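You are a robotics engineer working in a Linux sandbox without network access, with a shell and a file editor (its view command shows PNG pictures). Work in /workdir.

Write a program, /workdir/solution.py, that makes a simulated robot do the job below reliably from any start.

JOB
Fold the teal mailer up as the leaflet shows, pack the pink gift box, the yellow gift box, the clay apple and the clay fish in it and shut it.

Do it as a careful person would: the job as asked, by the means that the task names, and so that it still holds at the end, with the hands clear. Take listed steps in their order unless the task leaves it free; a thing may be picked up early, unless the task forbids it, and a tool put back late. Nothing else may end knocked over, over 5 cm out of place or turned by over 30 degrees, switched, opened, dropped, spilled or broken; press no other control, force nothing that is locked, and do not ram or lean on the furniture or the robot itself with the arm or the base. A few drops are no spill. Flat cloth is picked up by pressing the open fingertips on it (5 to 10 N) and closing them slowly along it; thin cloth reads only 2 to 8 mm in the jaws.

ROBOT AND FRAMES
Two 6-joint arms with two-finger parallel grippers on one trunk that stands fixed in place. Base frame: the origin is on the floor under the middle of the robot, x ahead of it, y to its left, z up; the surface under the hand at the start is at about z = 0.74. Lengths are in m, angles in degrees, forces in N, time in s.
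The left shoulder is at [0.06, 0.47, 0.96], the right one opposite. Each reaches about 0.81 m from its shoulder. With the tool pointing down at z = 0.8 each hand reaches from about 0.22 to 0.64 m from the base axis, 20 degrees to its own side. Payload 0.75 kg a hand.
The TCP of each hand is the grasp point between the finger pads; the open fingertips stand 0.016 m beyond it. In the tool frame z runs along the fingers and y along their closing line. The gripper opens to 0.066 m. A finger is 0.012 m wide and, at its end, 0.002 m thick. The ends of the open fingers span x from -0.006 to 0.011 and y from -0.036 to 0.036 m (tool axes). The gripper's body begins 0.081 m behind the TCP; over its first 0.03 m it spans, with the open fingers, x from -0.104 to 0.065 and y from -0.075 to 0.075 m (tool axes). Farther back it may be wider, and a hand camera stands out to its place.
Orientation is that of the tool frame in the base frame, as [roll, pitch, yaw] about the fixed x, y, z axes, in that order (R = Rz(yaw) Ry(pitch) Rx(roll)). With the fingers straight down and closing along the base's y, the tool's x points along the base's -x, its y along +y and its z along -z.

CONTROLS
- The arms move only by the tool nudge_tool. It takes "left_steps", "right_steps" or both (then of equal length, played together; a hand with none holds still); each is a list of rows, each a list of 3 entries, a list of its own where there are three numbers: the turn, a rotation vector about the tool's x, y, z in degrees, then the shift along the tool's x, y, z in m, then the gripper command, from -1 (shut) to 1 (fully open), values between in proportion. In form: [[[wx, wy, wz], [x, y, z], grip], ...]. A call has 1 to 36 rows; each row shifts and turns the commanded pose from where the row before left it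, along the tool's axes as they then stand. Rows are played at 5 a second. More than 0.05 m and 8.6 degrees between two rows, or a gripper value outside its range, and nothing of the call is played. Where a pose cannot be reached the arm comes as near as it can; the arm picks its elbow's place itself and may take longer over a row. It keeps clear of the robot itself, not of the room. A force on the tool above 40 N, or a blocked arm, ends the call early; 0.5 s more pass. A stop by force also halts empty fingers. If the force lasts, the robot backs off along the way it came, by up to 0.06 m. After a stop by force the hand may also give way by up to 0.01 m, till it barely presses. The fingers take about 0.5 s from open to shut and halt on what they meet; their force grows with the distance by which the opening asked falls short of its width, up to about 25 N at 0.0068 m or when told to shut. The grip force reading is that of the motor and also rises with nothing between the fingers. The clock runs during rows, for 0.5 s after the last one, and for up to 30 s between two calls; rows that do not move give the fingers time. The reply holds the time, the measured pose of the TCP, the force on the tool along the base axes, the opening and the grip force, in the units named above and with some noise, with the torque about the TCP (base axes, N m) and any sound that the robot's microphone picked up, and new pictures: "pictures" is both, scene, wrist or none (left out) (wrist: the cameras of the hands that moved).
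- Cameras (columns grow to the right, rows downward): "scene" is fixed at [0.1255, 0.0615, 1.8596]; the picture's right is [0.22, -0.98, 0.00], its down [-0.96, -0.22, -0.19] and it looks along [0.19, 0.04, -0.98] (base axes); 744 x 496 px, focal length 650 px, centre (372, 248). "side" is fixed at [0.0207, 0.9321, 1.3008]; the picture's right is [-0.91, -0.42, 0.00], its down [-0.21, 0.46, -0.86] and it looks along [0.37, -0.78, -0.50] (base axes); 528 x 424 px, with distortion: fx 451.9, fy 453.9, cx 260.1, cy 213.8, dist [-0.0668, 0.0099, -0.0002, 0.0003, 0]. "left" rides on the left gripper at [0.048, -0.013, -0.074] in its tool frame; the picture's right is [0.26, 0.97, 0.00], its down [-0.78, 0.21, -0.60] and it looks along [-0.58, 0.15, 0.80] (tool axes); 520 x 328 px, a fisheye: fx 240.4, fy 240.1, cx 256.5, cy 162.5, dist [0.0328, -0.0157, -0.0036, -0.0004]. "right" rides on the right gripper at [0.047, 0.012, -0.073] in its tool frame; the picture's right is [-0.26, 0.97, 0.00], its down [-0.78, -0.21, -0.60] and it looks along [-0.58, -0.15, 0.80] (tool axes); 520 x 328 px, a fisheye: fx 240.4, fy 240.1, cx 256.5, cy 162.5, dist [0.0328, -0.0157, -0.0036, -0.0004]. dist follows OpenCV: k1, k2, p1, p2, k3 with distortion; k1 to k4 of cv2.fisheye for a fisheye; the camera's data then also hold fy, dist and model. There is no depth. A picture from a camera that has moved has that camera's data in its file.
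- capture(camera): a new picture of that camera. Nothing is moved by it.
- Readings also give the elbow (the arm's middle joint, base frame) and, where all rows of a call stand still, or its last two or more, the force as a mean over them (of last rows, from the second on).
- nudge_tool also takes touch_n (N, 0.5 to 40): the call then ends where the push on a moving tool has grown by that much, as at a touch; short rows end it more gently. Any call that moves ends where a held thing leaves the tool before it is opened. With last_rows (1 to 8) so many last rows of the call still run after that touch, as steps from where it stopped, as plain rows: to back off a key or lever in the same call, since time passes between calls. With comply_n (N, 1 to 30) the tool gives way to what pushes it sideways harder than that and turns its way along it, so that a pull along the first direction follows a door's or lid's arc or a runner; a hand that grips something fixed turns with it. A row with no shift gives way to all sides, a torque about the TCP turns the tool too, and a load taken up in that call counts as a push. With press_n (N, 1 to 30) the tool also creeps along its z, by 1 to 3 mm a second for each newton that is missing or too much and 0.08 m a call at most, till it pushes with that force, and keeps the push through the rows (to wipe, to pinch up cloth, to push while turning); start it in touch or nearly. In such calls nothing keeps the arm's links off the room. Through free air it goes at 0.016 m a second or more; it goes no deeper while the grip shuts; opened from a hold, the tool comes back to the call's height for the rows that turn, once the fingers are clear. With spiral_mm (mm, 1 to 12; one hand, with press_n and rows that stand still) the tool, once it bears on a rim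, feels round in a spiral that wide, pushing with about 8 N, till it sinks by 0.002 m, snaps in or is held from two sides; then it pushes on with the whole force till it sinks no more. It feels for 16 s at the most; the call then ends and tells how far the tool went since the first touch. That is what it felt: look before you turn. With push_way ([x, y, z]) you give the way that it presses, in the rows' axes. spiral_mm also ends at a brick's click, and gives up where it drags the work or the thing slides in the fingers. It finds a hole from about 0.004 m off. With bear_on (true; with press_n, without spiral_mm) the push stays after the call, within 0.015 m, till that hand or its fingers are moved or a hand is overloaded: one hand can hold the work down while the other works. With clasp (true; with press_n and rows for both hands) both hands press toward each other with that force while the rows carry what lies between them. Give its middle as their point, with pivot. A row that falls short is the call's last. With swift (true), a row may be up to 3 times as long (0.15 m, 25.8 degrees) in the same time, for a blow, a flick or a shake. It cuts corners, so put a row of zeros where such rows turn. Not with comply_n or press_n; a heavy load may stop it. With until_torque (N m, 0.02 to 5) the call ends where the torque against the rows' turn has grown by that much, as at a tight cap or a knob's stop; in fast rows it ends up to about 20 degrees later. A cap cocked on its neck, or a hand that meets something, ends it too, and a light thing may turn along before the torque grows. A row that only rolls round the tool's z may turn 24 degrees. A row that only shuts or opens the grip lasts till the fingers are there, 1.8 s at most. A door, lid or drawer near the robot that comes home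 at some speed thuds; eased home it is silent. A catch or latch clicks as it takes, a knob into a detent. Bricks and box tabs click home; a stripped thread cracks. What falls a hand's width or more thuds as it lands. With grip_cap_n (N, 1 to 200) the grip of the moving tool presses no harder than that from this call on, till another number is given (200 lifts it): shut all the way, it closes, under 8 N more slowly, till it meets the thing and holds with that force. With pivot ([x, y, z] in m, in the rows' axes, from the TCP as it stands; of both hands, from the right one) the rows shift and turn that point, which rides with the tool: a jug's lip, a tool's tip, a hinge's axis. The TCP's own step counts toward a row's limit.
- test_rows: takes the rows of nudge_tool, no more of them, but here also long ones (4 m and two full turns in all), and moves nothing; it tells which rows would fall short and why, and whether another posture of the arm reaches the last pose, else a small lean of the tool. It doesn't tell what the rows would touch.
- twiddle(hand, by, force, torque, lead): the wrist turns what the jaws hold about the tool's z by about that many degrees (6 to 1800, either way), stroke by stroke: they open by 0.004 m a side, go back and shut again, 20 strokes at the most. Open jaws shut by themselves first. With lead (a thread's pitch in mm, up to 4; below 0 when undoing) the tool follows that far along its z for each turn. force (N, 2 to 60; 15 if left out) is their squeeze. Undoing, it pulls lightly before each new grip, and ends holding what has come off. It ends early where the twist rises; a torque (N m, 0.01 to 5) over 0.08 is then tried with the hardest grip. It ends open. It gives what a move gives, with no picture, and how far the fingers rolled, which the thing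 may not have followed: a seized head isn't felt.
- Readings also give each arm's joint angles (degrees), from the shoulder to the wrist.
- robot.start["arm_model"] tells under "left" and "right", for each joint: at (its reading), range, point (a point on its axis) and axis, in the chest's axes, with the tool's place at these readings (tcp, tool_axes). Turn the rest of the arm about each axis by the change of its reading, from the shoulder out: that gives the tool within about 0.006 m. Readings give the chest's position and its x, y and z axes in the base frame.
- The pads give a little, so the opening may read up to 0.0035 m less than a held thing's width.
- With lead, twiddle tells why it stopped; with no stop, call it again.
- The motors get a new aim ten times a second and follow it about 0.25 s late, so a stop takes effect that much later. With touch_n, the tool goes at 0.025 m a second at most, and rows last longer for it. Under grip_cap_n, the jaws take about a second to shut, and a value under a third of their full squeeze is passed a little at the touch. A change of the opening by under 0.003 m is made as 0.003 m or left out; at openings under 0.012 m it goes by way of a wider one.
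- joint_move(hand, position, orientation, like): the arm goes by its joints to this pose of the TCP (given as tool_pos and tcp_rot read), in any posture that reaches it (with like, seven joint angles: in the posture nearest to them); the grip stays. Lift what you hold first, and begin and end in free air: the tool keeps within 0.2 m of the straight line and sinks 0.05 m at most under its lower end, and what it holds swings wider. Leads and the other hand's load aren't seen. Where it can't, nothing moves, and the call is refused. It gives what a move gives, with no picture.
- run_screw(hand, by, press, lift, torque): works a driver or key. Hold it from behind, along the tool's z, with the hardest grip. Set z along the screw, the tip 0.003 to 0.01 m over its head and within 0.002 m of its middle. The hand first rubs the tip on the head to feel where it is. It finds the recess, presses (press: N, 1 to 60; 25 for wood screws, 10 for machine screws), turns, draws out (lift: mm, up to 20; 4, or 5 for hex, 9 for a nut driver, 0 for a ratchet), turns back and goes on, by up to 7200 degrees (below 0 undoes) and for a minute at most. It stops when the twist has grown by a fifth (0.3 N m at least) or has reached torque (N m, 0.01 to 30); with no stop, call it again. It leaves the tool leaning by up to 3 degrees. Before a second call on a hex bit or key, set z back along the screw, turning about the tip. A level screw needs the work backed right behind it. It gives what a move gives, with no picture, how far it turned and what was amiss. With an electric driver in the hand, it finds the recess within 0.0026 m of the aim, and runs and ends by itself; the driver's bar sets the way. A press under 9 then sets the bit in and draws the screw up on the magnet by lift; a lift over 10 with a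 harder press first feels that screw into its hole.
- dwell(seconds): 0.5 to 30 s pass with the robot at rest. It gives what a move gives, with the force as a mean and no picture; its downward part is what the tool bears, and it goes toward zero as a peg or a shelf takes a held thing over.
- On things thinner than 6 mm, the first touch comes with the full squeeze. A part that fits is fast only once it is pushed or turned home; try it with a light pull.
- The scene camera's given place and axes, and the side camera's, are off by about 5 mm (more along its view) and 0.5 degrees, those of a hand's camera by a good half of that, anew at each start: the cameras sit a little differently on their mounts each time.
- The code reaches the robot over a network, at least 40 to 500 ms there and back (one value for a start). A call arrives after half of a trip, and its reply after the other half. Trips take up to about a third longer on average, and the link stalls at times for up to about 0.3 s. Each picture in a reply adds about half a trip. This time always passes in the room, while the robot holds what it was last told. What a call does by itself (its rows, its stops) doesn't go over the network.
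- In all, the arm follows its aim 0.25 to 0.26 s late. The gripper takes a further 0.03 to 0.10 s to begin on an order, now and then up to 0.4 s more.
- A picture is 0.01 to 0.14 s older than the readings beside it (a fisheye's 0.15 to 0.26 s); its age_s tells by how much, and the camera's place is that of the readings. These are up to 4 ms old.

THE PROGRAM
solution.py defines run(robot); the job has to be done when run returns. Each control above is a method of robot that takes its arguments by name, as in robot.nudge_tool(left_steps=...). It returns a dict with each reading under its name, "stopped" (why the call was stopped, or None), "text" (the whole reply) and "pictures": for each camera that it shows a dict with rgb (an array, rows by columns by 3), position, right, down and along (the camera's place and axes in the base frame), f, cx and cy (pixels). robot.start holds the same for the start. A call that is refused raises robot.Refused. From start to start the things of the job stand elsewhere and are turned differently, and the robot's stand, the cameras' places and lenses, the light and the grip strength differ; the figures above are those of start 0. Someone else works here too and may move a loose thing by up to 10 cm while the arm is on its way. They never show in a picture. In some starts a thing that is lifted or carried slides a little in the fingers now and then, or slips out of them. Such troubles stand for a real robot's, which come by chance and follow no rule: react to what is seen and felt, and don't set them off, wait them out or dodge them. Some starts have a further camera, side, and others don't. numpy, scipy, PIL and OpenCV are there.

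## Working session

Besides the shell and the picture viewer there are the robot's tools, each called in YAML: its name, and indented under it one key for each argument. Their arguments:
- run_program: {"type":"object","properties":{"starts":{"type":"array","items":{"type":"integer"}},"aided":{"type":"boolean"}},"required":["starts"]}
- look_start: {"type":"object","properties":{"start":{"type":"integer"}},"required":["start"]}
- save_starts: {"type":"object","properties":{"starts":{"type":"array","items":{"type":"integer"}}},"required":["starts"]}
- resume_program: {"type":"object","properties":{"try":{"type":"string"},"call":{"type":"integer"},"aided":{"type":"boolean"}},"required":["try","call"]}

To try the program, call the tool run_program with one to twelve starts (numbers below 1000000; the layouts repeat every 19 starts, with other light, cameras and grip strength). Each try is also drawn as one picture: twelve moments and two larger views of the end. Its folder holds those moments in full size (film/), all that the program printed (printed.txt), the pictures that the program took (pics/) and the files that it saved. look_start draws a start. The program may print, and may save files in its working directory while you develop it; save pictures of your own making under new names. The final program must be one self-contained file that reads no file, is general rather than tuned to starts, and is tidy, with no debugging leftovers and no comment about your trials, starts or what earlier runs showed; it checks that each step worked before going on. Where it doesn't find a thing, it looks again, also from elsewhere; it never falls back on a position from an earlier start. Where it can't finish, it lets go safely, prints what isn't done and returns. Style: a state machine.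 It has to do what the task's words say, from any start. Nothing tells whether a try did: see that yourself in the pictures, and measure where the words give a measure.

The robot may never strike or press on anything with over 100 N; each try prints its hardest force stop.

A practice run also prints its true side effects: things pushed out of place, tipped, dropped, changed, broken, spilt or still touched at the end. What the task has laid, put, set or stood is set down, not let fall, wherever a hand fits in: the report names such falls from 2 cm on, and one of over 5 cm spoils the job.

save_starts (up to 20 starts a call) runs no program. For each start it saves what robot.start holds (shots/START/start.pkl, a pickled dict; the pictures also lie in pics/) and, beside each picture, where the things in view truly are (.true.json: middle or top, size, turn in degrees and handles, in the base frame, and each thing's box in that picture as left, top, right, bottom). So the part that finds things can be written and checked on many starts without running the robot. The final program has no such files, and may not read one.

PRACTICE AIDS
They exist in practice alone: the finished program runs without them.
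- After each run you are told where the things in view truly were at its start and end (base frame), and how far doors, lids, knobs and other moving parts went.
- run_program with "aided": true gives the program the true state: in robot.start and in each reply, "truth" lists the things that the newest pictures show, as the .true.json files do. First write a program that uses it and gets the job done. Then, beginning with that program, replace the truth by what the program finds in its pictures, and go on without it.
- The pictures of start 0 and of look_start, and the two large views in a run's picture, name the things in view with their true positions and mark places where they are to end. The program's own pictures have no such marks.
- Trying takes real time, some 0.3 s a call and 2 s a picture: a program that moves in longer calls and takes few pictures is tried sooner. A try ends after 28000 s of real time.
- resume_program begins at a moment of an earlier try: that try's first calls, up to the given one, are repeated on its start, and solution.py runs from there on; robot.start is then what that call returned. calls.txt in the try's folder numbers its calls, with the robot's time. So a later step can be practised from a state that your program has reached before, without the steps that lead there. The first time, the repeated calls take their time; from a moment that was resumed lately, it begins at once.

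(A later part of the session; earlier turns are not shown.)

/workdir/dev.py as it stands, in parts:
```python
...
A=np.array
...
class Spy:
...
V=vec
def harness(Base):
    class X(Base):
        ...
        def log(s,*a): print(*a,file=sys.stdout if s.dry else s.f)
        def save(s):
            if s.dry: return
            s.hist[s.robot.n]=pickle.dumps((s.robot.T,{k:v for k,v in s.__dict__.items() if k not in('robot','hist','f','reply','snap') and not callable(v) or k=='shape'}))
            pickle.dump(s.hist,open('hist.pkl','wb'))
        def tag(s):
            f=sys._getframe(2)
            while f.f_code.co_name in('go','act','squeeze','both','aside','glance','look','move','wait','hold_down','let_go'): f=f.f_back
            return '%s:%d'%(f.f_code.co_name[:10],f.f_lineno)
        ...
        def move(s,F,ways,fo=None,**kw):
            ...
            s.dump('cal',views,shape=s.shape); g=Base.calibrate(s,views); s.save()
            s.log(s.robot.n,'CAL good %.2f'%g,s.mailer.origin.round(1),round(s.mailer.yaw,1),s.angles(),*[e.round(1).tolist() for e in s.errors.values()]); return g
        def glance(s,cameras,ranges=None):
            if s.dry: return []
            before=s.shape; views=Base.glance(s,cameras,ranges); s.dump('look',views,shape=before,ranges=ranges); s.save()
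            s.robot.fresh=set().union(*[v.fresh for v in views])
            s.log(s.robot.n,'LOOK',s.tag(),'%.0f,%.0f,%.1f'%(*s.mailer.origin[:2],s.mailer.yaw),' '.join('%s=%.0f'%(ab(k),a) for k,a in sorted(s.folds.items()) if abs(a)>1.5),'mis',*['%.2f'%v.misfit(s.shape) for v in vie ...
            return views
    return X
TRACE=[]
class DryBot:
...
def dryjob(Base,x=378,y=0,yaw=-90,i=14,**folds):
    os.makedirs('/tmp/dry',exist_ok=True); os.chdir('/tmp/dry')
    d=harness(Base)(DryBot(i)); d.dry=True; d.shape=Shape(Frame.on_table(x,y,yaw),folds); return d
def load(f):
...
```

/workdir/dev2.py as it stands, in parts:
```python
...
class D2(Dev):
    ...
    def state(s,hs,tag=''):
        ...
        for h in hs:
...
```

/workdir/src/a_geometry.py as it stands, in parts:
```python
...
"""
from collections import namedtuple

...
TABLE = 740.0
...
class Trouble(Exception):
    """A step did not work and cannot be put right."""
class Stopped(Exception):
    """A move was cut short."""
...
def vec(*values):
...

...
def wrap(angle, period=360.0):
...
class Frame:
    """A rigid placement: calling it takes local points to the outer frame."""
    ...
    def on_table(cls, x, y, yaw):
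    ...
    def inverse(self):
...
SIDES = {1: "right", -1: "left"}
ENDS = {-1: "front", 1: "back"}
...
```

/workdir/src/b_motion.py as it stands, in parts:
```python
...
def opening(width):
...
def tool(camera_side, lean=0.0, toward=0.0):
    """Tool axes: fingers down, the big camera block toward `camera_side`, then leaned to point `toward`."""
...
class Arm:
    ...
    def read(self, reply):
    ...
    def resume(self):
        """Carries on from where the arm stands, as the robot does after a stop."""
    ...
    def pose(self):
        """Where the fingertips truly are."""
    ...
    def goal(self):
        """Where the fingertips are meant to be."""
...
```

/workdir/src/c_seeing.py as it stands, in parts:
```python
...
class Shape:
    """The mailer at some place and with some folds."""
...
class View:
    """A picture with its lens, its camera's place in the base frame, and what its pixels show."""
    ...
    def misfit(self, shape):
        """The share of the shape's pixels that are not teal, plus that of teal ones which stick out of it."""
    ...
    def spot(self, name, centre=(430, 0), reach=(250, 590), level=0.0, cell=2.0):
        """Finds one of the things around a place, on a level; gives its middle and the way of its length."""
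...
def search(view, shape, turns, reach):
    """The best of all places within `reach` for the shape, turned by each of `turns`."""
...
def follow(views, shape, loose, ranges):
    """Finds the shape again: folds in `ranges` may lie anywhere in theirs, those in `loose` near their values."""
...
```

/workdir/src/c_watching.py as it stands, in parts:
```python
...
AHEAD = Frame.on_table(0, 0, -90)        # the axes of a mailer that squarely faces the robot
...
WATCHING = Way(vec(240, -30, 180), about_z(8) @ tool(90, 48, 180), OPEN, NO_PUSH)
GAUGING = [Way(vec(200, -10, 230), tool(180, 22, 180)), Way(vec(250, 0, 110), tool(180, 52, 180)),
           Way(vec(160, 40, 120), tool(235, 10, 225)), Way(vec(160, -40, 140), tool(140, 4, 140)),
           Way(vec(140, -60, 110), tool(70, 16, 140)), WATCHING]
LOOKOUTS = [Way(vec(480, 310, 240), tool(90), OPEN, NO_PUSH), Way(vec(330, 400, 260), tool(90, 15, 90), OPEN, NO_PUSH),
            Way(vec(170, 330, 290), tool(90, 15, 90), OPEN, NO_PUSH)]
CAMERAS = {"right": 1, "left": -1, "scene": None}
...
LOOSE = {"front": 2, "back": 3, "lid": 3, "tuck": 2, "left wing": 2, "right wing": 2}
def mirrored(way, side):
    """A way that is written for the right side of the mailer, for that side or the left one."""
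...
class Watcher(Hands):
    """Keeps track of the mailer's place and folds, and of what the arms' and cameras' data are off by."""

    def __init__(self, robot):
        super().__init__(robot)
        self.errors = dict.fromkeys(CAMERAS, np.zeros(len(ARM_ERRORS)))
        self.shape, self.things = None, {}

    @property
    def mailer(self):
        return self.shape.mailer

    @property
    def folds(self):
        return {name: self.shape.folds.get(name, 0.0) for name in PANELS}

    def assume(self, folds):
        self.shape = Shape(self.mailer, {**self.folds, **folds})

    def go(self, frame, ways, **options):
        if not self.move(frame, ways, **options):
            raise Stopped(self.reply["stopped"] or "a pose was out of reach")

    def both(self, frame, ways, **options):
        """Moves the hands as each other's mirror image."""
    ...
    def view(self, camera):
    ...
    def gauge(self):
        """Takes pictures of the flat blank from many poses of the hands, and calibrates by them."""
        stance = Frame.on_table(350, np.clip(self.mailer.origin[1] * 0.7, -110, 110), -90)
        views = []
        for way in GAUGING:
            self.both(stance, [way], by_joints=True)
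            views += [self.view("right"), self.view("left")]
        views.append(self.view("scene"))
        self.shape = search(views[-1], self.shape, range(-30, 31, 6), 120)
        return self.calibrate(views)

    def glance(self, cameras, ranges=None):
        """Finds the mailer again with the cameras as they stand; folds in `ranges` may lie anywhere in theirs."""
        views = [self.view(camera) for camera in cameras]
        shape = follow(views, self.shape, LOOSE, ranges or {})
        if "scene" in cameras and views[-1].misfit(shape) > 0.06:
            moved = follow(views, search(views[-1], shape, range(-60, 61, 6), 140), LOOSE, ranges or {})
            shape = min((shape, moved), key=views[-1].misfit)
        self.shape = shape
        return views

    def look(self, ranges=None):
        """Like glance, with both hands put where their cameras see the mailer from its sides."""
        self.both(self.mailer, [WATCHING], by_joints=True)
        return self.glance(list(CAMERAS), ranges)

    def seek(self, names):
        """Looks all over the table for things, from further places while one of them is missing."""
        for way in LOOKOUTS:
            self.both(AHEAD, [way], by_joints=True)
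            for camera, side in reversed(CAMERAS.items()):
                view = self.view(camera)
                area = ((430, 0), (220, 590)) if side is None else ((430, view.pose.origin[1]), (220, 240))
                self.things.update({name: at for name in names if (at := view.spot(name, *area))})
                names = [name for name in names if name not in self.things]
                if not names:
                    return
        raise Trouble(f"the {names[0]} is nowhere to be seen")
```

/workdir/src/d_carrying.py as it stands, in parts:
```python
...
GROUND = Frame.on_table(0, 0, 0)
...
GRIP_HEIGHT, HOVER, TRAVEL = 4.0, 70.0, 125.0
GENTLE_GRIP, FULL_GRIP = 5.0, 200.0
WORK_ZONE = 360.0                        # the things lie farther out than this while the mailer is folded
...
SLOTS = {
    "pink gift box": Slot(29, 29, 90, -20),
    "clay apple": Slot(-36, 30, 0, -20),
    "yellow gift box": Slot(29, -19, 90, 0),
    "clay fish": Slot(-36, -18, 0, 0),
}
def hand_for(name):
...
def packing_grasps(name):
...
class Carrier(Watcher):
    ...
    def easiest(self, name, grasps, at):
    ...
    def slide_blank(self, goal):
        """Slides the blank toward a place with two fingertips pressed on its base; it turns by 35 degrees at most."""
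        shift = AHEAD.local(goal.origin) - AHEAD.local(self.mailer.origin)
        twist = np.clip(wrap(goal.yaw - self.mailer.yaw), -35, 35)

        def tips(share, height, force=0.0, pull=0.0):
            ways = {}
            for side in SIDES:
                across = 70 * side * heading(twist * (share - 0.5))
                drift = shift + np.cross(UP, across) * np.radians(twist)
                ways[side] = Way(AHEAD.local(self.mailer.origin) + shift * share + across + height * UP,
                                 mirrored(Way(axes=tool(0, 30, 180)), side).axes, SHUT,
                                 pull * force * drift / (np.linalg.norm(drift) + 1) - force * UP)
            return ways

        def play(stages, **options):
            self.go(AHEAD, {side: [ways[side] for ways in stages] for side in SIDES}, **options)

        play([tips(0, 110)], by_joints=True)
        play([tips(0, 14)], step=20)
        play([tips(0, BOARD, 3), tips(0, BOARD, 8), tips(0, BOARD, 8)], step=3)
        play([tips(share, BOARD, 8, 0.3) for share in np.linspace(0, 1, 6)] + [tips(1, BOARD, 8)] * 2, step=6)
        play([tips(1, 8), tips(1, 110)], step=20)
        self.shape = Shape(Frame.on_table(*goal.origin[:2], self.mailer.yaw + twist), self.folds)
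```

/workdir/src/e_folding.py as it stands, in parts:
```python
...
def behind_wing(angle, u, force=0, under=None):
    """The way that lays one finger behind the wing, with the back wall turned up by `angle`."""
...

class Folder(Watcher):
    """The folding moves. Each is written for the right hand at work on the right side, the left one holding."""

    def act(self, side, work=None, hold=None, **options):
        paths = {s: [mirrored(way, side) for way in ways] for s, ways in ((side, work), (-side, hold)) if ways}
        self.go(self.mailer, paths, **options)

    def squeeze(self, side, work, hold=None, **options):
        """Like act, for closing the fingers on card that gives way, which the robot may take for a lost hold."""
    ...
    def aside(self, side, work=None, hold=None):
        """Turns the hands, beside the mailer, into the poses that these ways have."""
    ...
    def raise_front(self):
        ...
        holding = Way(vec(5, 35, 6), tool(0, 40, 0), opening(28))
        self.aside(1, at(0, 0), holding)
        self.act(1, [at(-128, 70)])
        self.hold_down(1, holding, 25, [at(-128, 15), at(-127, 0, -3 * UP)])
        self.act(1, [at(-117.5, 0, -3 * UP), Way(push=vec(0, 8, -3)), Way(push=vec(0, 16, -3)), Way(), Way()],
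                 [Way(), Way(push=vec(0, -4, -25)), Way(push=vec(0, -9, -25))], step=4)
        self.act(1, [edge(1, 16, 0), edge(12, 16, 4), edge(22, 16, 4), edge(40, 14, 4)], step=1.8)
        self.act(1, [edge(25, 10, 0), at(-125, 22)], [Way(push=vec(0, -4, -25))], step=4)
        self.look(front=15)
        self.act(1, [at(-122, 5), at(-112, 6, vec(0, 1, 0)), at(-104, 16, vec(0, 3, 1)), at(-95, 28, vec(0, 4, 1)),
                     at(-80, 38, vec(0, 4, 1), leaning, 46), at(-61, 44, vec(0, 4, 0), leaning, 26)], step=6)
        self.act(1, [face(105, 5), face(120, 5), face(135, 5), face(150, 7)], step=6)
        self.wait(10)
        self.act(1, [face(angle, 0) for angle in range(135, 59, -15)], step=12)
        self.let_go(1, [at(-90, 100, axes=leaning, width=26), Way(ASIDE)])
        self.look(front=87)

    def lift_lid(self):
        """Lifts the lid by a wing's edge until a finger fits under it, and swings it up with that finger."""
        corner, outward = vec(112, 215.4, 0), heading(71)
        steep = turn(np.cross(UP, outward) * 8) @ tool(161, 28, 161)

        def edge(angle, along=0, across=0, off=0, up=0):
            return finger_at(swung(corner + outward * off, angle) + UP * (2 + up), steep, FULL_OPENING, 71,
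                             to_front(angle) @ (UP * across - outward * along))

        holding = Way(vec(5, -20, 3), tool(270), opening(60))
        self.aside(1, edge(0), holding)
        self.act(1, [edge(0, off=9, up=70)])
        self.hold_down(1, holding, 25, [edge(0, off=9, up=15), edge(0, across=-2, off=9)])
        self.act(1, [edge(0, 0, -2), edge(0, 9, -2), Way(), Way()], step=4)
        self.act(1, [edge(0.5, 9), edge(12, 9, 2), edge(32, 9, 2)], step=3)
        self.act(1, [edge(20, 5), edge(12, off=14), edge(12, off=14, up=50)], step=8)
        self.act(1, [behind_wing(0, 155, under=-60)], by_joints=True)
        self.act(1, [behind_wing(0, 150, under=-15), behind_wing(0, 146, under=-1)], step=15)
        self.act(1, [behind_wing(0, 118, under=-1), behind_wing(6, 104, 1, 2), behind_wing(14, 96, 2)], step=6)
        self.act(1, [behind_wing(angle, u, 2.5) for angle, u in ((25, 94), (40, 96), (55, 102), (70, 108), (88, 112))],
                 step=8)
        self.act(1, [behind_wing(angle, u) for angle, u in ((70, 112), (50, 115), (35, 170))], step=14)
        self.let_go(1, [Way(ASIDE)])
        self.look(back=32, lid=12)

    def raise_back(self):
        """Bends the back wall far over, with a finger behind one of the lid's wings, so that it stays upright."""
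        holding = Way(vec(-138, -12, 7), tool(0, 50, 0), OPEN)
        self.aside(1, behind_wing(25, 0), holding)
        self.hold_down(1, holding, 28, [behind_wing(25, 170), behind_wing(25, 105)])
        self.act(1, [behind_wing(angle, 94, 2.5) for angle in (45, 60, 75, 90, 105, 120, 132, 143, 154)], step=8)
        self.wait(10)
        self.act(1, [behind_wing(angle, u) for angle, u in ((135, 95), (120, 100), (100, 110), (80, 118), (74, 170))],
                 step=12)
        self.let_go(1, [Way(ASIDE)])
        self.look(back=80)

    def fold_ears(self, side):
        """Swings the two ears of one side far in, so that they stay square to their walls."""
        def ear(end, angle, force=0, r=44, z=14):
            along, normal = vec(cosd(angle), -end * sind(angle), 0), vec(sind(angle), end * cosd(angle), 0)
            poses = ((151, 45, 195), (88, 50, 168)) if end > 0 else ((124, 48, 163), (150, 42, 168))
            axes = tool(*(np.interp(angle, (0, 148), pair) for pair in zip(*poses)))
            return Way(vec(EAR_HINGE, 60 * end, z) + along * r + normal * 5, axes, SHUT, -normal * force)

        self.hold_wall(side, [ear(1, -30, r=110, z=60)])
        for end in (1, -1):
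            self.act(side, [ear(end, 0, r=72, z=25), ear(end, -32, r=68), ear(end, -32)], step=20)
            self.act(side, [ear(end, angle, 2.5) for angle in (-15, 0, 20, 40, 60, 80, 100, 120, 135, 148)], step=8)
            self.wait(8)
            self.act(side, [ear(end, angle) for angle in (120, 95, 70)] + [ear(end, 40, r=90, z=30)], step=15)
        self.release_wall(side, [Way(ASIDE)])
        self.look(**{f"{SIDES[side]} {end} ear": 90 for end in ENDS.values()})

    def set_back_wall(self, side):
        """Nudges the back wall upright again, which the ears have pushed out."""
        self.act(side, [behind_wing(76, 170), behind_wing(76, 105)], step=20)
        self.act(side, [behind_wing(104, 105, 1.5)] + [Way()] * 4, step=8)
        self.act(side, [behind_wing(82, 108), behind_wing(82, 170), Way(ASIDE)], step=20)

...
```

```bash
cd /workdir && python3 - <<'E'
p='/workdir/src/c_watching.py'; s=open(p).read()
s=s.replace("""        stance = Frame.on_table(350, np.clip(self.mailer.origin[1] * 0.7, -110, 110), -90)
        views = []
        for way in GAUGING:
            self.both(stance, [way], by_joints=True)""","""        views = []
        for way in GAUGING:
            self.both(self.stance, [way], by_joints=True)""")
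s=s.replace("self.both(self.mailer, [WATCHING], by_joints=True)","self.both(self.stance, [WATCHING], by_joints=True)")
s=s.replace("""    def assume(self""","""    @property
    def stance(self):
        \"\"\"A place near the mailer's, square to the robot, which both hands can look at.\"\"\"
        x, y, _ = self.mailer.origin
        return Frame.on_table(np.clip(x, 350, 390), np.clip(y * 0.7, -110, 110), -90)

    def assume(self""")
open(p,'w').write(s)
E
python3 t7.py 2>&1 | head -70
```

```text
0 p(180,0)->[320,-410] y(90,0)->[460,-410]
     play:168 R.rail/stand:0@4 R.rail2/stand:0@5 [6] [64, 42, 90, 33, 24, 127] [34, 22, 135, 79, 25, 51]
     play:168 R.rail/stand:0@2 R.rail2/stand:0@2 [7] [64, 44, 90, 34, 23, 125] [34, 24, 134, 83, 25, 46]
     play:168 R.fin-1/ro:-3@8 R.fin-1/rbe:-2@13 R.fin+1/rbe:-2@16 R.fin+1/ro:-2@10 R.rail/stand:0@0 R.rail2/stand:0@0 [31] [47, 36, 108, 57, 24, 86] [50, 3
1 p(0,0)->[320,-410] a(180,0)->[390,410] y(90,0)->[460,-410] f(0,0)->[320,460]
2 p(90,0)->[320,-410] a(210,0)->[320,410] y(180,0)->[460,-410] f(180,0)->[460,410]
     play:168 L.fin-1/B:-3@9 R.fin+1/rbe:-2@10 R.fin-1/ro:-2@9 R.fin-1/rbe:-2@16 [19] [46, 36, 108, 56, 24, 87] [50, 33, 113, 64, 21, 82]
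     play:168 R.fin-1/rbe:-2@0 R.fin+1/rbe:-1@0 [8] [46, 21, 106, 36, 36, 110] [50, 18, 112, 37, 32, 112]
3 p(0,-15)->[320,-410] y(270,0)->[460,-410]
     play:168 R.fin-1/K:-2@5 L.fin-1/ro:-2@32 R.fin-1/rbe:-2@17 R.fin+1/rbe:-2@17 R.fin+1/K:-2@8 L.fin+1/ro:-2@33 [38] [46, 36, 107, 56, 25, 87] [51, 33, 1
     play:168 L.fin-1/ro:-2@0 L.fin+1/ro:-1@0 [8] [46, 22, 105, 36, 36, 110] [51, 18, 112, 37, 32, 112]
4 p(0,-15)->[320,-410] y(0,0)->[460,-410] f(180,0)->[390,410]
     play:168 R.fin+1/ro:-2@9 R.fin-1/ro:-1@5 [14] [48, 34, 110, 60, 23, 84] [49, 34, 112, 61, 22, 83]
     play:168 R.fin-1/ro:-1@0 [8] [48, 20, 109, 37, 34, 110] [49, 19, 110, 37, 33, 110]
5 p(270,0)->[320,-410] a(240,-15)->[320,460] y(90,0)->[460,-410]
     pick:102 L.fish/stand:2@3 [5] [31, 18, 139, 2, 38, 4]
     pick:103 L.fish/stand:2@2 [7] [31, 18, 139, 2, 38, 4]
     pick:105 L.fish/stand:2@0 [8] [31, -5, 134, 2, 65, 5]
     play:168 R.fin+1/ro:-2@7 R.fin-1/ro:-1@15 [19] [48, 34, 111, 60, 23, 84] [48, 34, 112, 61, 22, 83]
     play:168 R.fin-1/ro:-0@0 [8] [48, 20, 109, 37, 34, 110] [48, 19, 110, 37, 33, 110]
6 a(210,-15)->[320,410] y(180,0)->[390,-460] f(0,0)->[460,410]
7 p(0,-15)->[320,-410] a(300,-15)->[320,410] y(0,0)->[460,-410] f(0,-15)->[460,410]
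     play:168 L.fin+1/B:-3@2 L.fin-1/lo:-2@6 L.fin+1/lo:-1@7 [16] [47, 35, 109, 58, 24, 86] [50, 33, 113, 63, 21, 82]
     play:168 L.fin-1/lo:-2@0 [8] [47, 21, 107, 37, 35, 110] [50, 18, 111, 37, 32, 111]
8 p(180,0)->[320,-410] a(60,0)->[320,410] y(0,-15)->[460,-410] f(0,0)->[460,410]
     pick:99 R.joint/1:6@6 [8] [29, 63, 42, -10, 63, -139]
     pick:102 R.joint/1:5@3 [4] [29, 64, 42, -10, 62, -138]
     pick:103 R.joint/1:5@0 [7] [29, 64, 42, -10, 62, -138]
     pick:105 R.joint/1:5@0 [8] [29, 57, 33, -9, 78, -141]
     play:168 L.fin-1/K:-2@6 L.fin+1/K:-0@3 [7] [36, 43, 91, 44, 36, 92] [43, 42, 93, 45, 31, 97]
     play:168 L.fin+1/B:-3@8 L.fin-1/B:-3@4 L.fin+1/K:-2@17 L.fin-1/K:-2@20 L.fin-1/lo:-2@21 L.fin+1/lo:-1@21 [29] [51, 33, 114, 64, 21, 82] [46, 36, 107, 
     play:168 L.fin+1/lo:-1@0 L.fin-1/lo:-0@0 [8] [51, 18, 112, 37, 32, 112] [46, 22, 105, 36, 36, 110]
     play:168 L.fin-1/B:-3@10 L.fin-1/K:-1@11 [14] [51, 33, 114, 64, 21, 82] [46, 36, 107, 56, 25, 87]
     play:168 L.fin-1/K:-1@0 [8] [51, 18, 112, 37, 32, 112] [46, 21, 106, 36, 36, 110]
9 a(120,0)->[320,410] y(0,0)->[460,-460] f(0,0)->[460,410]
     play:168 R.fin+1/K:-2@4 [7] [44, 37, 105, 54, 27, 87] [41, 42, 94, 46, 32, 95]
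     play:168 R.fin-1/K:-2@15 R.fin+1/K:-2@9 L.fin+1/rfe:-2@23 L.fin-1/ro:-1@23 [24] [46, 36, 107, 56, 25, 87] [51, 33, 114, 64, 21, 82]
     play:168 L.fin+1/rfe:-2@0 L.fin-1/ro:-1@0 R.fin-1/K:-1@0 [8] [46, 22, 105, 36, 36, 110] [51, 18, 112, 37, 32, 112]
     play:168 R.fin-1/K:-2@2 R.fin+1/K:-2@10 [14] [46, 36, 107, 56, 25, 87] [51, 33, 114, 64, 21, 82]
     play:168 R.fin-1/K:-1@0 [8] [46, 22, 105, 36, 36, 110] [51, 18, 112, 37, 32, 112]
10 a(240,0)->[320,410] f(180,0)->[460,410]
     play:168 L.fin-1/lo:-2@10 L.fin+1/lo:-2@19 [29] [47, 35, 109, 58, 24, 86] [50, 33, 113, 63, 21, 82]
11 p(180,0)->[320,-410] a(270,0)->[320,410] y(90,0)->[460,-410]
     play:168 R.fin-1/ro:-2@7 [9] [48, 34, 111, 60, 23, 84] [48, 34, 111, 60, 23, 84]
     play:168 R.fin-1/ro:-2@0 [8] [48, 19, 110, 37, 34, 110] [48, 19, 110, 37, 34, 110]
12 p(270,0)->[320,-410] y(0,0)->[460,-410]
     pick:99 R.joint/1:6@6 [8] [38, 63, 41, 0, 76, -12]
     pick:102 R.joint/1:5@3 [5] [38, 64, 41, 0, 75, -12]
     pick:103 R.joint/1:5@0 [7] [38, 64, 41, 0, 75, -12]
     pick:105 R.joint/1:5@0 [8] [38, 58, 30, 0, 92, -12]
     play:168 L.fin-1/B:-3@15 R.fin+1/rfe:-2@18 R.fin-1/rfe:-2@10 R.fin-1/ro:-2@8 R.fin+1/ro:-1@10 [29] [50, 33, 113, 63, 21, 82] [47, 35, 108, 57, 24, 86]
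13 a(120,0)->[320,410] y(180,-15)->[390,-460] f(0,0)->[460,410]
     pick:99 L.joint/1:4@7 [8] [34, 65, 37, 0, 78, -97]
     pick:102 L.joint/1:3@3 [4] [34, 66, 37, 0, 77, -97]
     pick:103 L.joint/1:3@1 [7] [34, 66, 37, 0, 77, -97]
     pick:105 L.joint/1:3@0 [8] [34, 62, 23, 0, 96, -97]
     pick:99 R.joint/1:5@6 [8] [26, 64, 41, -11, 65, -134]
     pick:102 R.joint/1:4@2 [4] [26, 65, 41, -11, 64, -134]
     pick:103 R.joint/1:4@0 [7] [26, 65, 41, -11, 64, -134]
     pick:105 R.joint/1:4@0 [8] [26, 58, 31, -10, 80, -137]
     play:168 L.fin+1/lo:-2@9 L.fin-1/lo:-2@11 L.fin+1/lt:-1@17 [29] [50, 33, 113, 63, 21, 82] [47, 35, 108, 57, 24, 86]
14 p(270,0)->[460,-460] a(60,0)->[320,410]
     play:168 R.fin-1/ro:-2@6 R.fin+1/ro:-2@8 [19] [49, 34, 112, 61, 22, 83] [48, 34, 110, 59, 23, 84]
15 p(0,0)->[320,-410] y(90,0)->[460,-410]
16 p(0,0)->[320,-410] y(270,0)->[460,-410] f(0,0)->[320,410]
     play:168 L.fin+1/B:-3@10 [24] [51, 33, 114, 64, 21, 82] [46, 36, 107, 56, 25, 87]
     play:168 R.fin-1/B:-3@2 [9] [48, 34, 111, 61, 22, 84] [48, 34, 111, 60, 23, 84]
17 p(270,0)->[320,-410] a(210,0)->[320,410] y(90,0)->[460,-410] f(180,0)->[460,410]
     play:168 R.fin+1/ro:-2@19 R.fin-1/ro:-2@10 R.fin+1/rt:-0@21 [24] [47, 35, 109, 58, 24, 86] [50, 33, 113, 63, 21, 83]
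     play:168 R.fin-1/ro:-2@0 R.fin+1/rt:-0@0 [8] [47, 21, 107, 37, 35, 110] [50, 18, 111, 37, 32, 111]
```

```bash
cd /workdir && python3 - <<'E'
import re
p='/workdir/src/d_carrying.py'; s=open(p).read()
s=s.replace("""        twist = np.clip(wrap(goal.yaw - self.mailer.yaw), -35, 35)
""","""        twist = np.clip(wrap(goal.yaw - self.mailer.yaw), -35, 35)
        leaning = Way(axes=tool(90 if self.folds["back"] < 10 else 0, 30, 180))
""")
s=s.replace("mirrored(Way(axes=tool(0, 30, 180)), side).axes","mirrored(leaning, side).axes")
s=s.replace("""self.mailer.yaw + twist), self.folds)
""","""self.mailer.yaw + twist), self.folds)
        self.look()
""")
open(p,'w').write(s)
p='/workdir/src/c_watching.py'; s=open(p).read()
a=s.index("    def glance("); b=s.index("    def seek(")
s=s[:a]+'''    def glance(self, cameras, expected=None):
        """Finds the mailer again with the cameras as they stand.

        `expected` gives, for the folds that have been worked, the least, the likely and the largest angle.
        """
        ranges = {name: (low, high) for name, (low, _, high) in (expected or {}).items()}
        self.assume({name: likely for name, (_, likely, _) in (expected or {}).items()})
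        views = [self.view(camera) for camera in cameras]
        shape = follow(views, self.shape, LOOSE, ranges)
        if "scene" in cameras and views[-1].misfit(shape) > 0.06:
            moved = follow(views, search(views[-1], shape, range(-60, 61, 6), 140), LOOSE, ranges)
            shape = min((shape, moved), key=views[-1].misfit)
        self.shape = shape
        return views

    def look(self, expected=None):
        """Like glance, with both hands put where their cameras see the mailer from its sides."""
        self.both(self.stance, [WATCHING], by_joints=True)
        return self.glance(list(CAMERAS), expected)

'''+s[b:]
open(p,'w').write(s)
p='/workdir/src/e_folding.py'; s=open(p).read()
s=s.replace("        self.look(front=15)\n","""        self.glance(["left", "right"], {"front": (0, 12, 40)})
        if self.folds["front"] < 5:
            raise Stopped("the finger slipped off the front wall's edge")
""")
s=s.replace("self.look(front=87)",'self.look({"front": (0, 85, 110), "left front ear": (-45, -10, 20), "right front ear": (-45, -10, 20)})')
s=s.replace("self.look(back=32, lid=12)",'self.look({"back": (0, 32, 70), "lid": (-5, 12, 50)})')
s=s.replace("self.look(back=80)",'self.look({"back": (20, 82, 110), "lid": (-5, 12, 50),\n                   "left back ear": (-45, -10, 20), "right back ear": (-45, -10, 20)})')
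s=s.replace("""self.look(**{f"{SIDES[side]} {end} ear": 90 for end in ENDS.values()})""","""self.look({"front": (55, 78, 100), "back": (55, 78, 100),
                   **{f"{SIDES[side]} {end} ear": (-30, 90, 130) for end in ENDS.values()}})""")
s=s.replace("""        self.act(side, [behind_wing(76, 170), behind_wing(76, 105)], step=20)
""","""        self.aside(side, behind_wing(76, 0))
        self.act(side, [behind_wing(76, 170), behind_wing(76, 105)], step=20)
""")
open(p,'w').write(s)
p='/workdir/src/f_closing.py'; s=open(p).read()
s=re.sub(r",\s*fo=\{[^}]*\}","",s)
open(p,'w').write(s)
p='/workdir/src/a_geometry.py'; s=open(p).read()
s=s.replace("from collections import namedtuple","from collections import Counter, namedtuple")
open(p,'w').write(s)
p='/workdir/dev.py'; s=open(p).read()
s=s.replace("""        def glance(s,cameras,ranges=None):
            if s.dry: return []
            before=s.shape;""","""        def glance(s,cameras,ranges=None):
            s.assume({k:v[1] for k,v in (ranges or {}).items()})
            if s.dry: return []
            before=s.shape;""")
s=s.replace("'hold_down','let_go')","'hold_down','let_go','play')")
s=s.replace("""    return X
""","""        def next_state(s):
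            st=Base.next_state(s); s.save(); s.log(s.robot.n,'=====',st,'t=%.0f'%s.reply.get('time',0))
            return None if st and s.until(st) else st
        def recover(s,*a):
            s.log('RECOVER',*a); return Base.recover(s,*a)
        def until(s,st): return False
    return X
""")
open(p,'w').write(s)
E
cat > src/g_job.py <<'E'


# ---------------------------------------------------------------- the state machine

NEAR_PLACE = Frame.on_table(320, 0, -90)     # here the flat lid stays clear of the leaflet
WORK_PLACE = Frame.on_table(380, 0, -90)     # here the hands stay clear of the robot's stand
TRIES = {"slide_blank": 7, "park": 5, "pack": 5}


class Job(Closer):
    """What has been seen and felt decides the next state; each state ends by looking at what it has done."""

    def __init__(self, robot):
        super().__init__(robot)
        self.latched, self.packed, self.tries = set(), set(), Counter()

    def off(self, place):
        return np.linalg.norm(self.mailer.origin - place.origin) > 8 or abs(wrap(self.mailer.yaw - place.yaw)) > 3.5

    def next_state(self):
        if self.shape is None:
            return ("survey",)
        folds, loose = self.folds, [name for name in SLOTS if name not in self.packed]
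        if any(name not in self.things for name in loose):
            return ("find_things",)
        for name in sorted(loose, key=lambda name: -abs(self.things[name].place[1])):
            at = self.things[name]
            if abs(at.place[1]) < WORK_ZONE or self.easiest(name, packing_grasps(name), at) is None:
                return "park", name
        if folds["back"] < 15:
            return ("slide_blank", NEAR_PLACE) if self.off(NEAR_PLACE) else ("lift_lid",)
        if folds["front"] < 50:
            return ("slide_blank", WORK_PLACE) if self.off(WORK_PLACE) and folds["front"] < 20 else ("raise_front",)
        if folds["back"] < 60:
            return ("raise_back",)
        for side in SIDES:
            if side not in self.latched and min(folds[f"{SIDES[side]} {end} ear"] for end in ENDS.values()) < 60:
                return "fold_ears", side
        return None

    def survey(self):
        self.both(AHEAD, [LOOKOUTS[0]], by_joints=True)
        self.shape = search(self.view("scene"), Shape(Frame.on_table(360, 0, -90), {}), range(-180, 180, 6), 250)
        if self.gauge() < 0.7:
            self.shape = None

    def find_things(self):
        self.seek([name for name in SLOTS if name not in self.packed and name not in self.things])

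    def recover(self, reason):
        """Lets go, draws both hands back along their fingers and looks at where things stand."""
        print("interrupted:", reason)
        for arm in self.arms.values():
            arm.resume()
            arm.grip = max(arm.grip, opening(min(arm.width + 20, FULL_OPENING)))
        self.move(GROUND, {side: [Way()] * 4 for side in SIDES}, grip_cap_n=FULL_GRIP)
        for side, arm in self.arms.items():
            at = GROUND.inverse() @ arm.pose
            if at.origin[2] < TRAVEL:
                back = at.origin - at.axes[:, 2] * 70
                self.move(GROUND, {side: [Way(back), Way(vec(*back[:2], max(back[2], TRAVEL)))]}, step=15)
        self.look()

    def run(self):
        while state := self.next_state():
            self.tries[state] += 1
            if self.tries[state] > TRIES.get(state[0], 3):
                raise Trouble(f"{state[0]} did not work")
            try:
                getattr(self, state[0])(*state[1:])
            except Stopped as reason:
                self.recover(reason)
E
cat > solution.py <<'E'
import sys; sys.path.insert(0,'/workdir')
from dev import *
def run(robot):
    d=harness(Job)(robot); d.until=lambda st: st[0]=='raise_front'
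    d.run()
if __name__=='__main__':
    d=dryjob(Job,320,0,-90); d.things={n:Sighting(V(400,-410*hand_for(n),TABLE),0) for n in THINGS}; d.easiest=lambda *a:1
    d.look(); d.run()
E
./dr
```

```text
lift_lid:160 R.fin-1/rw:-2@6 [7] [31, 49, 76, 36, 43, -62]
lift_lid:161 R.fin-1/rw:-2@1 [32] [33, 37, 81, 32, 48, -55]
lift_lid:165 R.fin-1/rw:-3@3 [12] [28, 48, 81, 68, 47, -34]
  File "/workdir/src/g_job.py", line 70, in run
AttributeError: 'X' object has no attribute 'slide_blank'
```

```bash
cd /workdir && sed -i 's/^class Folder(Watcher):/class Folder(Carrier):/' src/e_folding.py && ./dr
```

```text
lift_lid:160 R.fin-1/rw:-2@6 [7] [31, 49, 76, 36, 43, -62]
lift_lid:161 R.fin-1/rw:-2@1 [32] [33, 37, 81, 32, 48, -55]
lift_lid:165 R.fin-1/rw:-3@3 [12] [28, 48, 81, 68, 47, -34]
slide_blan:174 R.fin+1/B:-3@10 R.fin-1/B:-3@7 L.fin+1/K:-2@13 R.fin-1/K:-2@13 L.fin-1/K:-1@14 [16] [42, 39, 100, 50, 29, 90] [42, 39, 100, 50, 29, 90]
slide_blan:175 L.fin+1/K:-2@0 R.fin-1/K:-2@0 L.fin-1/K:-1@0 [8] [42, 26, 99, 35, 40, 108] [42, 26, 99, 35, 40, 108]
raise_fron:139 R.fin+1/F:-3@5 [20] [53, 31, 108, 61, 15, -96]
raise_back:177 R.fin-1/rw:-7@4 [45] [42, 25, 129, 108, 37, -158]
hold_wall:106 L.fin+1/F:-7@5 [7] [55, 38, 93, 11, 39, 137]
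hold_wall:107 L.fin+1/F:-7@1 [5] [55, 38, 93, 11, 39, 137]
fold_ears:195 L.fin+1/F:-7@0 [10] [24, 50, 82, 57, 56, -74]
fold_ears:196 L.fin+1/F:-7@0 R.fin+1/rbe:-6@3 R.fin-1/rbe:-4@4 [21] [38, 42, 105, 106, 31, -57]
fold_ears:198 L.fin+1/F:-7@0 [11] [24, 35, 113, 74, 46, -81]
fold_ears:195 L.fin+1/F:-7@0 R.fish/stand:5@7 [10] [46, 29, 137, 145, 37, -131]
fold_ears:196 R.fin+1/rfe:-8@20 L.fin+1/F:-7@0 R.fin-1/rfe:-4@3 R.fish/rfe:-1@20 R.root+1/rfe:3@20 [21] [47, 35, 114, 106, 21, -113]
fold_ears:198 R.fin+1/rfe:-8@0 L.fin+1/F:-7@0 R.fish/rfe:-1@0 R.root+1/rfe:3@0 [11] [30, 28, 128, 111, 33, -116]
release_wa:110 L.fin+1/F:-7@1 [5] [55, 38, 93, 11, 39, 137]
hold_wall:106 R.fin-1/F:-10@4 [7] [55, 38, 93, 11, 39, 137]
hold_wall:107 R.fin-1/F:-10@4 [5] [55, 38, 93, 11, 39, 137]
fold_ears:195 R.fin-1/F:-10@0 [10] [24, 50, 82, 57, 56, -74]
fold_ears:196 R.fin-1/F:-10@0 L.fin-1/lbe:-6@3 L.fin+1/lbe:-5@4 [21] [38, 42, 105, 106, 31, -57]
fold_ears:198 R.fin-1/F:-10@0 [11] [24, 35, 113, 74, 46, -81]
fold_ears:195 R.fin-1/F:-10@0 L.fin+1/lfe:-0@9 L.fish/stand:5@7 [10] [46, 29, 137, 145, 37, -131]
fold_ears:196 R.fin-1/F:-10@0 L.fin-1/lfe:-6@3 L.fin+1/lfe:-4@3 L.fish/lfe:0@20 L.root-1/lfe:6@20 [21] [47, 35, 114, 106, 21, -113]
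fold_ears:198 R.fin-1/F:-10@0 L.fin-1/lfe:-3@0 L.fish/lfe:0@0 L.root-1/lfe:6@0 [11] [30, 28, 128, 111, 33, -116]
release_wa:110 R.fin-1/F:-10@1 [5] [55, 38, 93, 11, 39, 137]
```

run_program:
  starts: [13]
  aided: true

```text
start 13: the program crashed; ended at 47 s after 33 calls; force stops 0; side effects: none; picture: runs/066_start13/film.png
truly, at the start (base frame, m): teal mailer middle [0.339, -0.133, 0.741], turned -66.0 degrees; pink gift box middle [0.314, -0.388, 0.749], turned 128.0 degrees; teal mailer inside top [0.343, -0.131, 0.743], turned -66.0 degrees; yellow gift box middle [0.644, -0.231, 0.749], turned -106.0 degrees; clay apple middle [0.549, 0.138, 0.749], turned 109.0 degrees; clay fish middle [0.344, 0.101, 0.75], turned 175.0 degrees; teal mailer left back ear middle [0.371, 0.009, 0.741], turned to 0.0 degrees (shut 90.0, open 0.0); teal mailer left wall top middle [0.276, 0.009, 0.741], turned to 0.0 degrees (shut 90.0, open 0.0); teal mailer left inner wall middle [0.262, 0.039, 0.741], turned to 0.0 degrees (shut 90.0, open 0.0); teal mailer left outer wall middle [0.289, -0.021, 0.741], turned to -0.0 degrees (shut 90.0, open 0.0); teal mailer left lid wing middle [0.458, 0.034, 0.741], turned to 0.0 degrees (shut 90.0, open 0.0); teal mailer back wall middle [0.42, -0.097, 0.741], turned to -0.0 degrees (shut 90.0, open 0.0); teal mailer right inner wall middle [0.416, -0.305, 0.741], turned to 0.0 degrees (shut 90.0, open 0.0); teal mailer left front ear middle [0.212, -0.063, 0.741], turned to -0.0 degrees (shut 90.0, open 0.0); teal mailer right wall top middle [0.403, -0.275, 0.741], turned to 0.0 degrees (shut 90.0, open 0.0); teal mailer right outer wall middle [0.389, -0.245, 0.741], turned to -0.0 degrees (shut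 90.0, open 0.0)
truly, at the end (base frame, m): teal mailer middle [0.339, -0.133, 0.741], turned -66.0 degrees; pink gift box middle [0.314, -0.388, 0.749], turned 128.0 degrees; teal mailer inside top [0.343, -0.131, 0.743], turned -66.0 degrees; yellow gift box middle [0.644, -0.231, 0.749], turned -106.0 degrees; clay apple middle [0.549, 0.138, 0.749], turned 109.0 degrees; clay fish middle [0.344, 0.101, 0.75], turned 175.0 degrees; teal mailer front wall middle [0.259, -0.169, 0.741], turned to 0.0 degrees (shut 90.0, open 0.0); teal mailer right outer wall middle [0.389, -0.245, 0.741], turned to -0.0 degrees (shut 90.0, open 0.0); teal mailer right front ear middle [0.307, -0.274, 0.741], turned to -0.0 degrees (shut 90.0, open 0.0); teal mailer back wall middle [0.42, -0.097, 0.741], turned to -0.0 degrees (shut 90.0, open 0.0); teal mailer right wall top middle [0.403, -0.275, 0.741], turned to 0.0 degrees (shut 90.0, open 0.0); teal mailer right back ear middle [0.466, -0.203, 0.741], turned to 0.0 degrees (shut 90.0, open 0.0); teal mailer left inner wall middle [0.262, 0.039, 0.741], turned to 0.0 degrees (shut 90.0, open 0.0); teal mailer left outer wall middle [0.289, -0.021, 0.741], turned to -0.0 degrees (shut 90.0, open 0.0); teal mailer right inner wall middle [0.416, -0.305, 0.741], turned to 0.0 degrees (shut 90.0, open 0.0); teal mailer left front ear middle [0.212, -0.063, 0.741], turned to -0.0 degrees (shut 90.0, open 0.0)
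truly, parts that move: teal mailer left back ear turns from 90 (shut) to 0 (open) degrees: 0 at the start, 0 to 0 on the way, 0 at the end; teal mailer left wall top turns from 90 (shut) to 0 (open) degrees: 0 at the start, 0 to 0 on the way, 0 at the end; teal mailer left inner wall turns from 90 (shut) to 0 (open) degrees: 0 at the start, 0 to 0 on the way, 0 at the end; teal mailer left outer wall turns from 90 (shut) to 0 (open) degrees: -0 at the start, -0 to -0 on the way, -0 at the end; teal mailer left lid wing turns from 90 (shut) to 0 (open) degrees: 0 at the start, 0 to 0 on the way, 0 at the end; teal mailer back wall turns from 90 (shut) to 0 (open) degrees: -0 at the start, -0 to -0 on the way, -0 at the end; teal mailer right inner wall turns from 90 (shut) to 0 (open) degrees: 0 at the start, 0 to 0 on the way, 0 at the end; teal mailer left front ear turns from 90 (shut) to 0 (open) degrees: -0 at the start, -0 to -0 on the way, -0 at the end
Traceback (most recent call last):
  File "solution.py", line 5, in run
    d.run()
    ~~~~~^^
  File "/workdir/src/g_job.py", line 70, in run
    getattr(self, state[0])(*state[1:])
    ~~~~~~~~~~~~~~~~~~~~~~~^^^^^^^^^^^^
  File "/workdir/src/g_job.py", line 48, in find_things
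    self.seek([name for name in SLOTS if name not in self.packed and name not in self.things])
    ~~~~~~~~~^^^^^^^^^^^^^^^^^^^^^^^^^^^^^^^^^^^^^^^^^^^^^^^^^^^^^^^^^^^^^^^^^^^^^^^^^^^^^^^^^
  File "/workdir/src/c_watching.py", line 136, in seek
    raise Trouble(f"the {names[0]} is nowhere to be seen")
dev.Trouble: the yellow gift box is nowhere to be seen
```

```bash
cd /workdir && sed -i 's/((430, 0), (220, 590)) if side is None else ((430, view.pose.origin\[1\]), (220, 240))/((480, 0), (280, 590)) if side is None else ((450, view.pose.origin[1]), (250, 240))/' src/c_watching.py && cat >> dev.py <<'E'
from PIL import Image
def pic(f):
    p=json.load(open(f[:-4]+'.json')); p['rgb']=A(Image.open(f).convert('RGB')); return p
def guard(d):
    import traceback
    try: d.run()
    except Exception: d.log(traceback.format_exc()[-700:])
E
./lg | tail -12 | cut -c1-200; ls runs/066*/pics | grep png | tail -12 | tr '\n' ' '; python3 - <<'E'
from dev import *
for f in sorted(glob.glob('runs/066*/pics/*.png'))[-9:]:
    v=View(pic(f)); ar=((480, 0), (280, 590)) if 'scene' in f else ((450, v.pose.origin[1]), (250, 240))
    print(f[-14:],{n[:8]:(s.place[:2].round().tolist(),round(s.heading)) for n in THINGS if (s:=v.spot(n,*ar))})
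E
sed -i 's/    d.run()$/    guard(d)/' solution.py
```

```text
15 gauge:99 R[139,-57,113] e[-1,3,3] F[1,-2,1] w66 L[-139,-57,112] e[1,3,2] F[4,3,0] w66  
18 gauge:99 R[239,-29,181] e[-1,1,1] F[0,0,-2] w66 L[-239,-30,184] e[1,0,4] F[0,1,0] w66  
21 CAL good 0.99 [ 344.1 -132.1  740. ] -65.7 M[339, -133, 741] y-66 t0  [-2.3, 0.9, -0.8, -0.2, 0.1, 0.1, -0.1, -0.3, -0.1, 1.2, -1.9, 3.1, -0.9, 0.2, -0.4] [-1.8, -2.4, -0.3, -0.0, -0.1, -0.0, -0.4,
21 ===== ('find_things',) t=35
22 seek:128 R[481,310,243] e[1,0,3] F[-1,1,1] w66 L[-477,308,240] e[3,-2,0] F[0,-2,1] w66  
26 seek:128 R[329,399,261] e[-1,-1,1] F[-1,1,0] w66 L[-330,399,257] e[0,-1,-3] F[0,1,-3] w66  
30 seek:128 R[171,333,289] e[1,3,-1] F[0,0,-2] w66 L[-170,328,289] e[0,-2,-1] F[2,0,0] w66  
    self.seek([name for name in SLOTS if name not in self.packed and name not in self.things])
    ~~~~~~~~~^^^^^^^^^^^^^^^^^^^^^^^^^^^^^^^^^^^^^^^^^^^^^^^^^^^^^^^^^^^^^^^^^^^^^^^^^^^^^^^^^
  File "/workdir/src/c_watching.py", line 136, in seek
    raise Trouble(f"the {names[0]} is nowhere to be seen")
dev.Trouble: the yellow gift box is nowhere to be seen
023_right.png 024_left.png 025_scene.png 028_scene.png 029_left.png 030_right.png 032_scene.png 033_left.png 034_right.png 036_scene.png 037_left.png 038_right.png /028_scene.png {'pink gif': ([316.0, -391.0], 39), 'yellow g': ([647.0, -232.0], 164), 'clay fis': ([345.0, 101.0], 86), 'clay app': ([551.0, 139.0], 105)}
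s/029_left.png {}
/030_right.png {'pink gif': ([298.0, -394.0], 45)}
/032_scene.png {'pink gif': ([316.0, -390.0], 37), 'yellow g': ([647.0, -232.0], 164), 'clay fis': ([345.0, 101.0], 86), 'clay app': ([551.0, 139.0], 105)}
s/033_left.png {'clay app': ([536.0, 143.0], 115)}
/034_right.png {}
/036_scene.png {'pink gif': ([315.0, -390.0], 37), 'yellow g': ([647.0, -232.0], 163), 'clay fis': ([345.0, 101.0], 87), 'clay app': ([551.0, 139.0], 104)}
s/037_left.png {'clay app': ([547.0, 137.0], 100)}
/038_right.png {'yellow g': ([646.0, -237.0], 169)}
```

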